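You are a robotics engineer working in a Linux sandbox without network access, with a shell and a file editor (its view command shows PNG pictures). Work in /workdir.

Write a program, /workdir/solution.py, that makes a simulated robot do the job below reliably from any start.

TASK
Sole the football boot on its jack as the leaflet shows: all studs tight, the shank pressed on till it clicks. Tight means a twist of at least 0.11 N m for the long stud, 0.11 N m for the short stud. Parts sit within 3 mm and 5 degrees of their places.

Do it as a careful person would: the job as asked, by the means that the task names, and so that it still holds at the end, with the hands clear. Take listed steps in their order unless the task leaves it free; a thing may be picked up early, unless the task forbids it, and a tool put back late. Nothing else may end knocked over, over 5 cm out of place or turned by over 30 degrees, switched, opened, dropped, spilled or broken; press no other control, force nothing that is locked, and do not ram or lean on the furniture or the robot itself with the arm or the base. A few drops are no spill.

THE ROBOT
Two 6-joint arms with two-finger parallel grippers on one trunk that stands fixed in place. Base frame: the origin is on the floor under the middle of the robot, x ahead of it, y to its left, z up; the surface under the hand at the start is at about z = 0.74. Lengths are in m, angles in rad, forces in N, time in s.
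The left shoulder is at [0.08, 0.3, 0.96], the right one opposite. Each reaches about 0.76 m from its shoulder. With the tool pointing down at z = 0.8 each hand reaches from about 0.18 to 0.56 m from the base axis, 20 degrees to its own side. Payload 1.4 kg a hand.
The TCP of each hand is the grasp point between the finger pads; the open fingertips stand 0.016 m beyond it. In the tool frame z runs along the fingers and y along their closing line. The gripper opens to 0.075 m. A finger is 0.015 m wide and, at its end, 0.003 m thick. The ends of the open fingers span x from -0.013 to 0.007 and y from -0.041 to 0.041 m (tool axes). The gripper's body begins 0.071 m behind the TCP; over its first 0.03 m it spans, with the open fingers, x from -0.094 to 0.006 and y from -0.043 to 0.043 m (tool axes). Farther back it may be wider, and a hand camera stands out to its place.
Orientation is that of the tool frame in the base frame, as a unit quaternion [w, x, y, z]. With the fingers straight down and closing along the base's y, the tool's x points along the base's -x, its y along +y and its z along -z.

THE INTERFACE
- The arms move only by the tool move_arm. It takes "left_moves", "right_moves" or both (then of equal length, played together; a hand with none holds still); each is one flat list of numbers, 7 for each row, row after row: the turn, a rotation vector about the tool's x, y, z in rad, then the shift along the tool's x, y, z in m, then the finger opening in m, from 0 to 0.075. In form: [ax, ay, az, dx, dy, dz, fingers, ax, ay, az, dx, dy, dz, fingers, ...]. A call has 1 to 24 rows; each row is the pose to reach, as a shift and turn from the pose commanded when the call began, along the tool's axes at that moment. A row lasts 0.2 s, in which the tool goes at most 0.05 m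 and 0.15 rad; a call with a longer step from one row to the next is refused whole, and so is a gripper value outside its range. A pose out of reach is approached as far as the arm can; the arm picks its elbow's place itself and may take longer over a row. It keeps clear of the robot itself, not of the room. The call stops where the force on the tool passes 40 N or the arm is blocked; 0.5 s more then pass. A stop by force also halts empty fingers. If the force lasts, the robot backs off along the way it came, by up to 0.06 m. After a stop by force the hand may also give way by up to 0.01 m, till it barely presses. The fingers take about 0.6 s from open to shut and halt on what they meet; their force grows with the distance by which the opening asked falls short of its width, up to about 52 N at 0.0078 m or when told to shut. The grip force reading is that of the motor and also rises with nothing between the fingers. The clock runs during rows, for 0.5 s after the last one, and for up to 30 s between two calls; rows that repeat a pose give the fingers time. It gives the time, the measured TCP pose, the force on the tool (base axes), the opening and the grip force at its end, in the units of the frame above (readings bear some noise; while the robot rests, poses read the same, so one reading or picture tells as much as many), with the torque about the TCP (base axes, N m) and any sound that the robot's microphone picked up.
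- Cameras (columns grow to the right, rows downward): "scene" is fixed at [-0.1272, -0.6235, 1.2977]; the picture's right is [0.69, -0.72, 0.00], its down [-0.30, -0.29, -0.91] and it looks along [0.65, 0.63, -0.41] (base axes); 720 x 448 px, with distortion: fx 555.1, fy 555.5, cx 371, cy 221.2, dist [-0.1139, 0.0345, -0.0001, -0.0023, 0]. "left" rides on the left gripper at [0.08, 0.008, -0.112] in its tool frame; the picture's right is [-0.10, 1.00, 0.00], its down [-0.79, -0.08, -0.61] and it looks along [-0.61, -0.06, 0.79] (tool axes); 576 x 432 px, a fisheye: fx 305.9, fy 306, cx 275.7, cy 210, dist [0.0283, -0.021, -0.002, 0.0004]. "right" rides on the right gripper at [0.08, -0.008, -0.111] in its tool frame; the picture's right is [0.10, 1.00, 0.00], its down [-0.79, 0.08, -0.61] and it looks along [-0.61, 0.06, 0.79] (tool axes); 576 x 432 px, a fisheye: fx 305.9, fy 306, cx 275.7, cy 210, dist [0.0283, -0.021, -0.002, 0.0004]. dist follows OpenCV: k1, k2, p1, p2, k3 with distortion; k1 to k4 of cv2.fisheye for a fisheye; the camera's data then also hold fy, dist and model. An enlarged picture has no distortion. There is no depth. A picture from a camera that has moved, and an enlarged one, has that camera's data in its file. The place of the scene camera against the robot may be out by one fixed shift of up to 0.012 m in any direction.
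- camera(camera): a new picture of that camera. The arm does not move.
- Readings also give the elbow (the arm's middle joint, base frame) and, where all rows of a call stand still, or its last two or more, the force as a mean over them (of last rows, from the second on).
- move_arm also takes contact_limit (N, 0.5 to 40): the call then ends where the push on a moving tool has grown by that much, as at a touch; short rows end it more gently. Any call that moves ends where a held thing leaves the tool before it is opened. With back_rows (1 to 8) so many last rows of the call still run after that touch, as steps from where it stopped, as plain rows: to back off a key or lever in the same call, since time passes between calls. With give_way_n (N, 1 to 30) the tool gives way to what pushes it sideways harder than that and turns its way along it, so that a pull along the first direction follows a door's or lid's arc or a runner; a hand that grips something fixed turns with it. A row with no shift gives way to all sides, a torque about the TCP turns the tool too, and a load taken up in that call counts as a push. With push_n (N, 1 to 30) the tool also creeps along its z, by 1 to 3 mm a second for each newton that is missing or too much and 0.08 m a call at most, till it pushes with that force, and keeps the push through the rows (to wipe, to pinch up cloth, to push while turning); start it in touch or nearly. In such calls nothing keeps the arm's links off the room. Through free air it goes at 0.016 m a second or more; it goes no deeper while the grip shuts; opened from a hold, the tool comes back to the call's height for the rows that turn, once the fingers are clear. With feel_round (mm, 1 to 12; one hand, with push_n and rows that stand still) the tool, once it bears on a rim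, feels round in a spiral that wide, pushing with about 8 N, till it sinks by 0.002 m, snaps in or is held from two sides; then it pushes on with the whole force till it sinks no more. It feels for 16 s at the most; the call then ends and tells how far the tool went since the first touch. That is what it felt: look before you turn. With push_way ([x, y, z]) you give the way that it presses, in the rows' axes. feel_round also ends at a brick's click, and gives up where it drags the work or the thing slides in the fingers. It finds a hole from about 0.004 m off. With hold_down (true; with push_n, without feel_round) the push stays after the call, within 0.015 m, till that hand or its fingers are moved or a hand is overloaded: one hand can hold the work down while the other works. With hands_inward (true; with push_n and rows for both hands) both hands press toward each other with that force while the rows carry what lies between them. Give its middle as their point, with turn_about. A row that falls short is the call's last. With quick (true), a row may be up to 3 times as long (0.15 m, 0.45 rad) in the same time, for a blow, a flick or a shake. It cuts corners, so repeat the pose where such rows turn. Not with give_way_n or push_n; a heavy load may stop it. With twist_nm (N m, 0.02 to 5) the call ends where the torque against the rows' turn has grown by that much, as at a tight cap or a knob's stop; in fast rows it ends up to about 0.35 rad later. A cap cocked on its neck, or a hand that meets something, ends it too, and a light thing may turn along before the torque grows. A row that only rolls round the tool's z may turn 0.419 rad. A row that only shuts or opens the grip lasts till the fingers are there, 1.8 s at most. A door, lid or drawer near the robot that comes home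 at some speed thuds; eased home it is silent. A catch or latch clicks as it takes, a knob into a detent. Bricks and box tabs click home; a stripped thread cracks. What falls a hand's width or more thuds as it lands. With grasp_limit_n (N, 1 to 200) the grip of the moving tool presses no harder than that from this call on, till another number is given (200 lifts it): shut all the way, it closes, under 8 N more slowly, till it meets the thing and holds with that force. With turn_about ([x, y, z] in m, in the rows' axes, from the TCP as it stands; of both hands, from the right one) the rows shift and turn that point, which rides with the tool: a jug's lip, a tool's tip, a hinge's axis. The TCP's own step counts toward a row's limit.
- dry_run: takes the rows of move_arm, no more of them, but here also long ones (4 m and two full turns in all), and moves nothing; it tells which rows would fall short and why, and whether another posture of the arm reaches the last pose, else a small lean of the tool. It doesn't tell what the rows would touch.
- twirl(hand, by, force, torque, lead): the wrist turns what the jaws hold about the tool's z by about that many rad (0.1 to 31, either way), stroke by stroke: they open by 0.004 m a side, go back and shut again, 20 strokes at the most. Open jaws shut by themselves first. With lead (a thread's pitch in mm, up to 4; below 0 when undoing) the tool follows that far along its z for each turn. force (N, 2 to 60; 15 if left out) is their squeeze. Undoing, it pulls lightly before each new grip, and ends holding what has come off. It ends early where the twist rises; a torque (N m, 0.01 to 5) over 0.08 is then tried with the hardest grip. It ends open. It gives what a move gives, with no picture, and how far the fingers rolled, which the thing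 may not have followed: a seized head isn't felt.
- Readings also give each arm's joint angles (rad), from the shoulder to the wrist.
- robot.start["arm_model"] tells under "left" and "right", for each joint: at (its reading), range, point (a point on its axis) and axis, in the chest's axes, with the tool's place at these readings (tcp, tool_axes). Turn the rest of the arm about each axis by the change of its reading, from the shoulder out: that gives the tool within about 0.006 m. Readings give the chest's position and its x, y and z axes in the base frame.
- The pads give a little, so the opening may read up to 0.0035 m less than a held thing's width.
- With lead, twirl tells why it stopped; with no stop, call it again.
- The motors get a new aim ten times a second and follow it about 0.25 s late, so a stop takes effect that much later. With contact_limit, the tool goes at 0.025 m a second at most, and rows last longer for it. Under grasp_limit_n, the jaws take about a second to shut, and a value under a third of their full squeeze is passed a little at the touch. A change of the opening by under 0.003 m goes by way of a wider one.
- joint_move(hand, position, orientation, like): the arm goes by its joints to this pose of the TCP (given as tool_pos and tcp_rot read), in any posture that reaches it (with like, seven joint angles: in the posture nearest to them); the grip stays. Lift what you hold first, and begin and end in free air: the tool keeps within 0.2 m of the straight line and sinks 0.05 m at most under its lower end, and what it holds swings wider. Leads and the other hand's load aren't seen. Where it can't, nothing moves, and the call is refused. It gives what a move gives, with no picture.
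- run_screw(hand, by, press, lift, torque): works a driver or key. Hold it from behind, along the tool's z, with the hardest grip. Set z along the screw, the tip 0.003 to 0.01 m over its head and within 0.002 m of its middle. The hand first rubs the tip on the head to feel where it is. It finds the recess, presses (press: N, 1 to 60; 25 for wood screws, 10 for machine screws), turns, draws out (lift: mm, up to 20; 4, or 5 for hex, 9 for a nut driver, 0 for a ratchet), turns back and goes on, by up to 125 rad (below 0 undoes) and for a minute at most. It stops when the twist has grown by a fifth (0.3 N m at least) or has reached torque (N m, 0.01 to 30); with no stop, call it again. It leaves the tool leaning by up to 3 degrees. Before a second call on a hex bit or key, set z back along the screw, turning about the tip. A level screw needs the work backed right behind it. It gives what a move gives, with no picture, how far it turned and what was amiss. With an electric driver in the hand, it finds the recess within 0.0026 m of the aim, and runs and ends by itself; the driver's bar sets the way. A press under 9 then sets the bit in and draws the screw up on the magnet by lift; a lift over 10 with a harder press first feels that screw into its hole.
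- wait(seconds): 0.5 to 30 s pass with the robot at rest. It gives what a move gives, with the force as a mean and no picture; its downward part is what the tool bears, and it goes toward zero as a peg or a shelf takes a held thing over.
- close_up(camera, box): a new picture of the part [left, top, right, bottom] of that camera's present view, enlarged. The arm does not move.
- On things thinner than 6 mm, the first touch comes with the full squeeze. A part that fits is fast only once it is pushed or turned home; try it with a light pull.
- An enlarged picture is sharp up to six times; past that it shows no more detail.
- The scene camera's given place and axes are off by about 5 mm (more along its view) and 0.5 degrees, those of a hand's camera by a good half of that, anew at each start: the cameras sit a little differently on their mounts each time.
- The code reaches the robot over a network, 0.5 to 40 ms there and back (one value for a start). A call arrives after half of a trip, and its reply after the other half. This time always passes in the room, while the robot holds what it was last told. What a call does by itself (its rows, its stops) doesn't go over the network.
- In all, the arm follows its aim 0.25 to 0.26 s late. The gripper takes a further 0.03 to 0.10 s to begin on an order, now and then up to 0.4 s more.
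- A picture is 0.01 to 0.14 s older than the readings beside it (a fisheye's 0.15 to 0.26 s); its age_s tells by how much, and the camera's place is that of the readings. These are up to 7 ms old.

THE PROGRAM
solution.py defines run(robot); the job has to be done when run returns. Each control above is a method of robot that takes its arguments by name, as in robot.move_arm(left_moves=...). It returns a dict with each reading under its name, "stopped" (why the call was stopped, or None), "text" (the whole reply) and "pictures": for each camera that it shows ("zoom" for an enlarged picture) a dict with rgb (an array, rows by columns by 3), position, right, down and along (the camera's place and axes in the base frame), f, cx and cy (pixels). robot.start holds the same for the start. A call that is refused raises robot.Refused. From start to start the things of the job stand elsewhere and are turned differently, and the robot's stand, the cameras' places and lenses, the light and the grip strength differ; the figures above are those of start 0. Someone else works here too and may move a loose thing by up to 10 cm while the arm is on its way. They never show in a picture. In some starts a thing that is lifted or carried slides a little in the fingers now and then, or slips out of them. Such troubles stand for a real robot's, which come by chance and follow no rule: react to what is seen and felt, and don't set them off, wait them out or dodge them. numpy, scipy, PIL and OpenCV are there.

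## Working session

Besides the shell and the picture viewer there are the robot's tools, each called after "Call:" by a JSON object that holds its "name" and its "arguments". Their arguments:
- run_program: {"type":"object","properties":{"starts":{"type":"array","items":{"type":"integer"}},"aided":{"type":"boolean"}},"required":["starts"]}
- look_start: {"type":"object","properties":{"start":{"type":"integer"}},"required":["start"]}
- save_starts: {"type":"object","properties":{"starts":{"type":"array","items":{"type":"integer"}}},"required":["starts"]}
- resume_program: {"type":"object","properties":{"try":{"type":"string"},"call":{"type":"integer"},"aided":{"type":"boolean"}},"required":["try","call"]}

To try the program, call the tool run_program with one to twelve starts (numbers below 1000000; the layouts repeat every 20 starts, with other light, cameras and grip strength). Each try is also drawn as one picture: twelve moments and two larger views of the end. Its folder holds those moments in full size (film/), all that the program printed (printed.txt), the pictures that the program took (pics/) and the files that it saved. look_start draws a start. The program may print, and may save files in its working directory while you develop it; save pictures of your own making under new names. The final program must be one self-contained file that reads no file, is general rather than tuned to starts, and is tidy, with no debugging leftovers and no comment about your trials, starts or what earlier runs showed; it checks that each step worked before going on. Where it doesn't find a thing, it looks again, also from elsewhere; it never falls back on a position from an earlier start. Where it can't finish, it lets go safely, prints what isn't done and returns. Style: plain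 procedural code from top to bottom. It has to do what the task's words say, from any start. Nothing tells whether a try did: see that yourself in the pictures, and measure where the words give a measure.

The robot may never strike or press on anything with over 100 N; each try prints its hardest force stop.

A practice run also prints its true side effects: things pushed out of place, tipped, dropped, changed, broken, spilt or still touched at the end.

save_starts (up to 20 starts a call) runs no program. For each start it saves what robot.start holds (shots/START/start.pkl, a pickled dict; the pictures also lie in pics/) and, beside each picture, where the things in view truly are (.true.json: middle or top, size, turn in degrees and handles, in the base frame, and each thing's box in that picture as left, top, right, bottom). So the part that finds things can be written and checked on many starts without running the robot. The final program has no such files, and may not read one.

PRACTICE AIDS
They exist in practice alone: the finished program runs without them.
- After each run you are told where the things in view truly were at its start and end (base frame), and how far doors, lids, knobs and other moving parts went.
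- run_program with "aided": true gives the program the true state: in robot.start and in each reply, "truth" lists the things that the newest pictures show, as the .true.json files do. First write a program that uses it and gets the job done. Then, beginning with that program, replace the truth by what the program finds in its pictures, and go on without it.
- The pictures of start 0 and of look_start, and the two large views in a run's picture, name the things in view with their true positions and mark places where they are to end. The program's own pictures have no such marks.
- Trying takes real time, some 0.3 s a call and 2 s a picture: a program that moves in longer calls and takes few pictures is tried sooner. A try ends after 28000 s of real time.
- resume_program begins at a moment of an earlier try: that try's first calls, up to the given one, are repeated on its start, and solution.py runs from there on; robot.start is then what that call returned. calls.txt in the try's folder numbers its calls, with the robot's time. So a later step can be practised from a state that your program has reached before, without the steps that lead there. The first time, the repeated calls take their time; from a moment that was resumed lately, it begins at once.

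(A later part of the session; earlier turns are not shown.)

```bash
cd /workdir; grep -n -i "shank" solution.py | head -120; cat runs/043_start131/printed.txt; ls runs/043_start131 runs/043_start131/film; ls
```

```text
1:"""Soles the football boot: the plate, two long studs, four short studs, then the shank.
899:# ---------------------------------------------------------------- the shank
902:SHANK_RING = rounded(0.0692, 0.021, 0.009, 70)
903:SHANK_THICK = 0.008
904:SHANK_HOLES = np.array([[-0.021, 0, 0], [0.021, 0, 0]])
907:def shank_rim(eye):
908:    return slab(*SHANK_RING, SHANK_THICK, 0.0005, eye, LIGHT, 1)
911:def shank_outline(eye):
912:    return np.vstack([shank_rim(eye)] + [arc(c, 0.003, eye - c, 160, LIGHT, 1, 12) for c in SHANK_HOLES])
920:def find_shank(picture, level):
921:    return locate(picture, is_dark, SHANK_RING[0], shank_outline, level, 0.002, 0.7)
928:              "holder": (0.46, -0.18, 0.754), "shank": (0.57, -0.15, 0.748)}
1469:# ---------------------------------------------------------------- step 5: the shank
1473:SHANK_LEVEL = TABLE + SHANK_THICK
1474:ON_PEGS = shift(*PEGS.mean(0) + SHANK_THICK * UP)
1480:def shank_grip(turn, lean):
1481:    return spin(turn) @ corner_at((-0.0015, 0, 0.0018 - SHANK_THICK), 0, lean)
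1494:def shank_grips(hand, W):
1495:    """The grips within reach, the best first: heading in the shank's frame, slant to it, and lean.
1497:    A slanting grip by the sides turns the shank straight.
1499:    W = shift(W[0, 3], W[1, 3], max(W[2, 3], SHANK_LEVEL)) @ spin(heading(W))
1503:        scores[turn, slant, lean] = worth * grip_score(hand, W @ shank_grip(turn + slant, lean))
1511:def take_shank(hand):
1512:    """Picks the shank up. Returns the grip's heading and lean, or None if it is not in this hand's reach."""
1514:        point = S["shank"]
1515:        W = search(hand, lambda picture: find_shank(picture, point[2]), point)
1516:        grips = [] if W is None else shank_grips(hand, W)
1518:            S["shank"] = W[:3, 3]
1522:        renew = lambda W: follow(hand, W, shank_outline, shank_rim, slack=LEVEL)
1524:        if take(hand, W, renew, shank_grip(turn + slant, lean), OPEN, widths, within, hover) is not None:
1529:def pass_shank(hand, G):
1530:    """Lays the held shank on a free spot where the left hand can take it by its ends."""
1532:        by_ends = max(grip_score("left", W @ shank_grip(turn, PRESS_LEAN)) for turn in (90, -90))
1535:    spots = [shift(0.38, y, SHANK_LEVEL) @ spin(yaw) for y in (0.12, 0.18, 0.06) for yaw in range(0, 360, 15)]
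1542:    S["shank"] = W[:3, 3]
1556:    """Whether both pegs show their yellow tips where the holes of the seated shank lie, with its dark body between."""
1566:    """Whether the shank has clicked, and has not been heard to pop off since."""
1577:    """Presses the shank that lies loose on its pegs with the fingertips."""
1589:def press_shank(G):
1590:    """Lines the held shank up over the pegs and presses it on. True once it has clicked and lies free of the hand."""
1599:        X, share, _ = fit([picture], expected, shank_outline, (3, 2, 2), slack, hand_mask)
1601:            tracked = track(picture, expected, shank_outline, 8, slack, rough=shank_rim)
1622:        raise Failed("the shank does not go onto its pegs")
1623:    fingers("left", OPEN)            # while it still presses: easing off first can lever the shank loose
1631:def fit_shank():
1636:            grip = take_shank(hand)
1638:                S["shank"][2], hand = SHANK_LEVEL, OTHER[hand]
1640:                pass_shank(hand, inv(shank_grip(*grip)))
1642:            elif press_shank(inv(shank_grip(*grip))):
1645:                S["shank"] = (S["boot"]["left"] @ ON_PEGS)[:3, 3]
1647:            print(f"Looking for the shank again: {reason}.")
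1648:            S["shank"] = below(hand) + SHANK_THICK * UP
1649:    raise Failed("the shank cannot be picked up")
1693:    S["holder"], S["shank"] = shift(*FIRST_LOOK["holder"]), np.array(FIRST_LOOK["shank"])
1695:             ("shank", fit_shank)]
1705:        print("The plate lies on the boot, all studs are tight, and the shank has clicked on.")
The stud in socket 1 is tight: 0.45 N m after 6.1 turns.
The stud in socket 2 is tight: 0.40 N m after 6.1 turns.
The stud in socket 3 is tight: 0.69 N m after 6.0 turns.
The stud in socket 4 is tight: 0.46 N m after 6.0 turns.
The stud in socket 5 is tight: 0.45 N m after 6.1 turns.
The stud in socket 6 is tight: 0.62 N m after 6.1 turns.
The plate lies on the boot, all studs are tight, and the shank has clicked on.
runs/043_start131:
calls.txt
film
film.png
pics
printed.txt
solution.py

runs/043_start131/film:
00_0s.png
01_36s.png
02_71s.png
03_127s.png
04_187s.png
05_265s.png
06_374s.png
07_518s.png
08_675s.png
09_832s.png
10_977s.png
11_1137s.png
build.sh
dev
final.sh
old
pics
runs
shots
solution.py
src
start0
```

View /workdir/runs/043_start131/film.png

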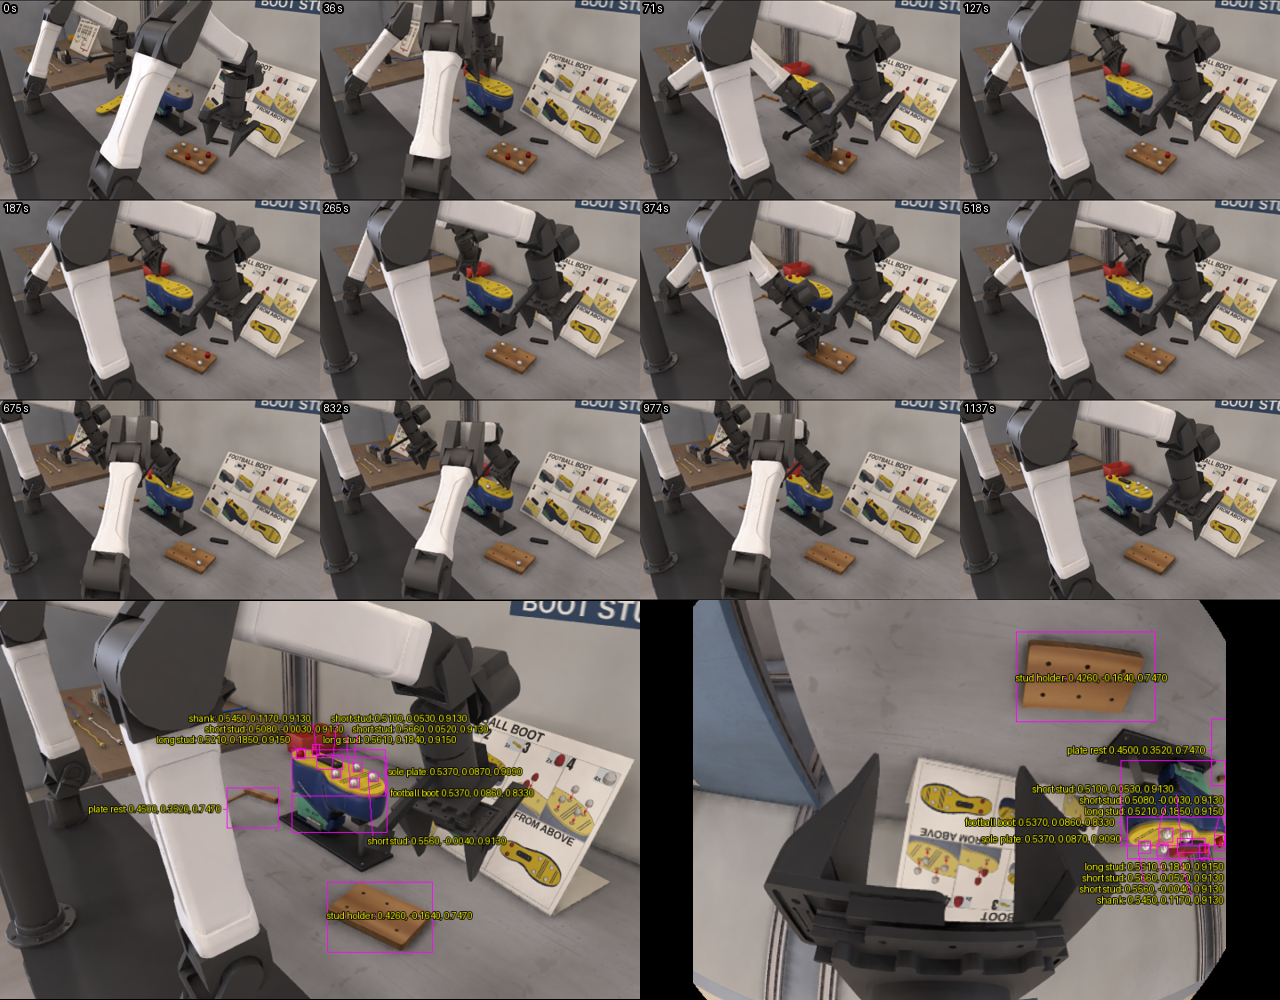

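```bash
cd /workdir; for s in 131 130; do ls runs/043_start$s/pics | grep png | tail -6; tail -25 runs/043_start$s/calls.txt | cut -c1-170; done; ls dev | head -80; ls pics | head -30
```

```text
613_left.png
614_zoom.png
616_zoom.png
618_zoom.png
624_left.png
625_zoom.png
545 1103.3 s camera
546 1106.1 s move_arm
547 1106.1 s camera
548 1108.9 s move_arm
549 1108.9 s camera
550 1111.3 s move_arm
551 1112.5 s move_arm
552 1112.5 s camera
553 1114.1 s move_arm
554 1118.3 s move_arm
555 1118.3 s camera
556 1118.5 s close_up
557 1121.1 s move_arm
558 1121.2 s close_up
559 1124.1 s move_arm
560 1124.1 s close_up
561 1125.6 s move_arm
562 1126.9 s move_arm
563 1128.3 s move_arm
564 1129.4 s move_arm
565 1131.3 s move_arm
566 1131.4 s camera
567 1131.5 s close_up
568 1135.1 s move_arm
569 1137.2 s move_arm
648_zoom.png
650_zoom.png
652_zoom.png
654_zoom.png
659_left.png
660_zoom.png
579 1175.7 s move_arm
580 1176.9 s move_arm
581 1176.9 s camera
582 1178.4 s move_arm
583 1181.8 s move_arm
584 1181.8 s camera
585 1181.9 s close_up
586 1184.5 s move_arm
587 1184.5 s close_up
588 1187.4 s move_arm
589 1187.4 s close_up
590 1190.2 s move_arm
591 1190.2 s close_up
592 1193.1 s move_arm
593 1193.1 s close_up
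594 1196.0 s move_arm
595 1196.0 s close_up
596 1197.5 s move_arm
597 1198.8 s move_arm
598 1199.9 s move_arm
599 1201.6 s move_arm
600 1201.7 s camera
601 1201.7 s close_up
602 1205.3 s move_arm
603 1207.4 s move_arm
L.py
a1.py
a2.py
a3.py
a4.py
a5.py
a6.py
a7.py
a8.py
e1.py
e10.py
e11.py
e12.py
e13.py
e13h.py
e14.py
e15.py
e16.py
e16h.py
e17.py
e18.py
e19.py
e2.py
e20.py
e21.py
e22.py
e23.py
e3.py
e4.py
e5.py
e6.py
e6h.py
e7.py
e8.py
e9.py
e_.py
ed.py
f1.py
f2.py
g1.py
g2.py
g3.py
h1.py
h2.py
h3.py
h4.py
h5.py
h6.py
h7.py
h8.py
hp.py
k1.py
k10.py
k11.py
k12.py
k2.py
k3.py
k4.py
k5.py
k6.py
k7.py
k8.py
k9.py
kin.py
lib0.py
ls.py
m1.png
m2.png
mont.py
off.py
picks.pkl
pk.py
plate.pkl
s1.py
s2.py
s3.py
s4.py
s5.py
s6.py
sh.py
```

```bash
cd /workdir; python3 - <<'E'
from PIL import Image
import glob
ims=[Image.open('runs/043_start131/pics/625_zoom.png'),Image.open('runs/043_start130/pics/660_zoom.png')]
f=Image.open('runs/043_start131/film/11_1137s.png'); print(f.size,[i.size for i in ims])
w,h=f.size
ims.append(f.crop((int(w*.70),int(h*.45),w,int(h*.85))))
ims=[i.convert('RGB').resize((int(i.width*420/i.height),420),Image.LANCZOS) for i in ims]
o=Image.new('RGB',(sum(i.width for i in ims),420));x=0
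for i in ims:o.paste(i,(x,0));x+=i.width
o.save('dev/shank_cmp.png')
E
for d in runs/042_* runs/043_*; do echo $d $(grep -c "is tight" $d/printed.txt) $(grep -v "is tight" $d/printed.txt | tr '\n' '|' | cut -c1-150); done; cat runs/042_*/printed.txt runs/043_*/printed.txt | grep -o "tight: [0-9.]*" | sort | sed -n '1p;$p'; cmp solution.py runs/043_start131/solution.py && echo same
```

```text
(640, 400) [(576, 576), (576, 576)]
runs/042_start112 6 The plate lies on the boot, all studs are tight, and the shank has clicked on.|
runs/042_start113 6 The plate lies on the boot, all studs are tight, and the shank has clicked on.|
runs/042_start114 6 The plate lies on the boot, all studs are tight, and the shank has clicked on.|
runs/042_start115 6 The plate lies on the boot, all studs are tight, and the shank has clicked on.|
runs/042_start116 6 The plate lies on the boot, all studs are tight, and the shank has clicked on.|
runs/042_start117 6 The plate lies on the boot, all studs are tight, and the shank has clicked on.|
runs/042_start118 6 The plate lies on the boot, all studs are tight, and the shank has clicked on.|
runs/042_start119 6 The plate lies on the boot, all studs are tight, and the shank has clicked on.|
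runs/042_start120 6 The plate lies on the boot, all studs are tight, and the shank has clicked on.|
runs/042_start121 6 The plate lies on the boot, all studs are tight, and the shank has clicked on.|
runs/042_start122 6 The plate lies on the boot, all studs are tight, and the shank has clicked on.|
runs/042_start123 6 The plate lies on the boot, all studs are tight, and the shank has clicked on.|
runs/043_start124 6 The plate lies on the boot, all studs are tight, and the shank has clicked on.|
runs/043_start125 6 The plate lies on the boot, all studs are tight, and the shank has clicked on.|
runs/043_start126 6 The plate lies on the boot, all studs are tight, and the shank has clicked on.|
runs/043_start127 6 The plate lies on the boot, all studs are tight, and the shank has clicked on.|
runs/043_start128 6 The plate lies on the boot, all studs are tight, and the shank has clicked on.|
runs/043_start129 6 The plate lies on the boot, all studs are tight, and the shank has clicked on.|
runs/043_start130 6 The plate lies on the boot, all studs are tight, and the shank has clicked on.|
runs/043_start131 6 The plate lies on the boot, all studs are tight, and the shank has clicked on.|
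tight: 0.33
tight: 0.74
same
```

View /workdir/dev/shank_cmp.png

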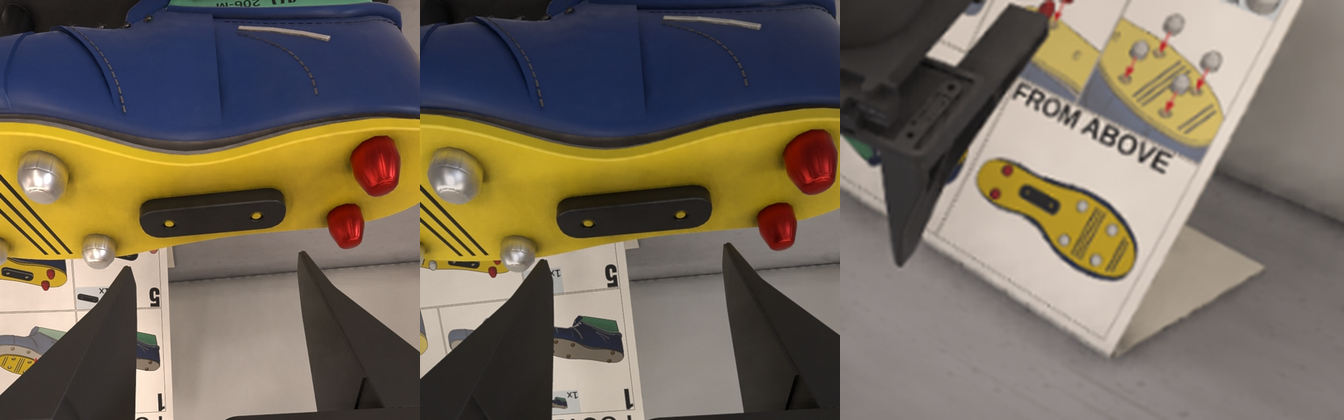

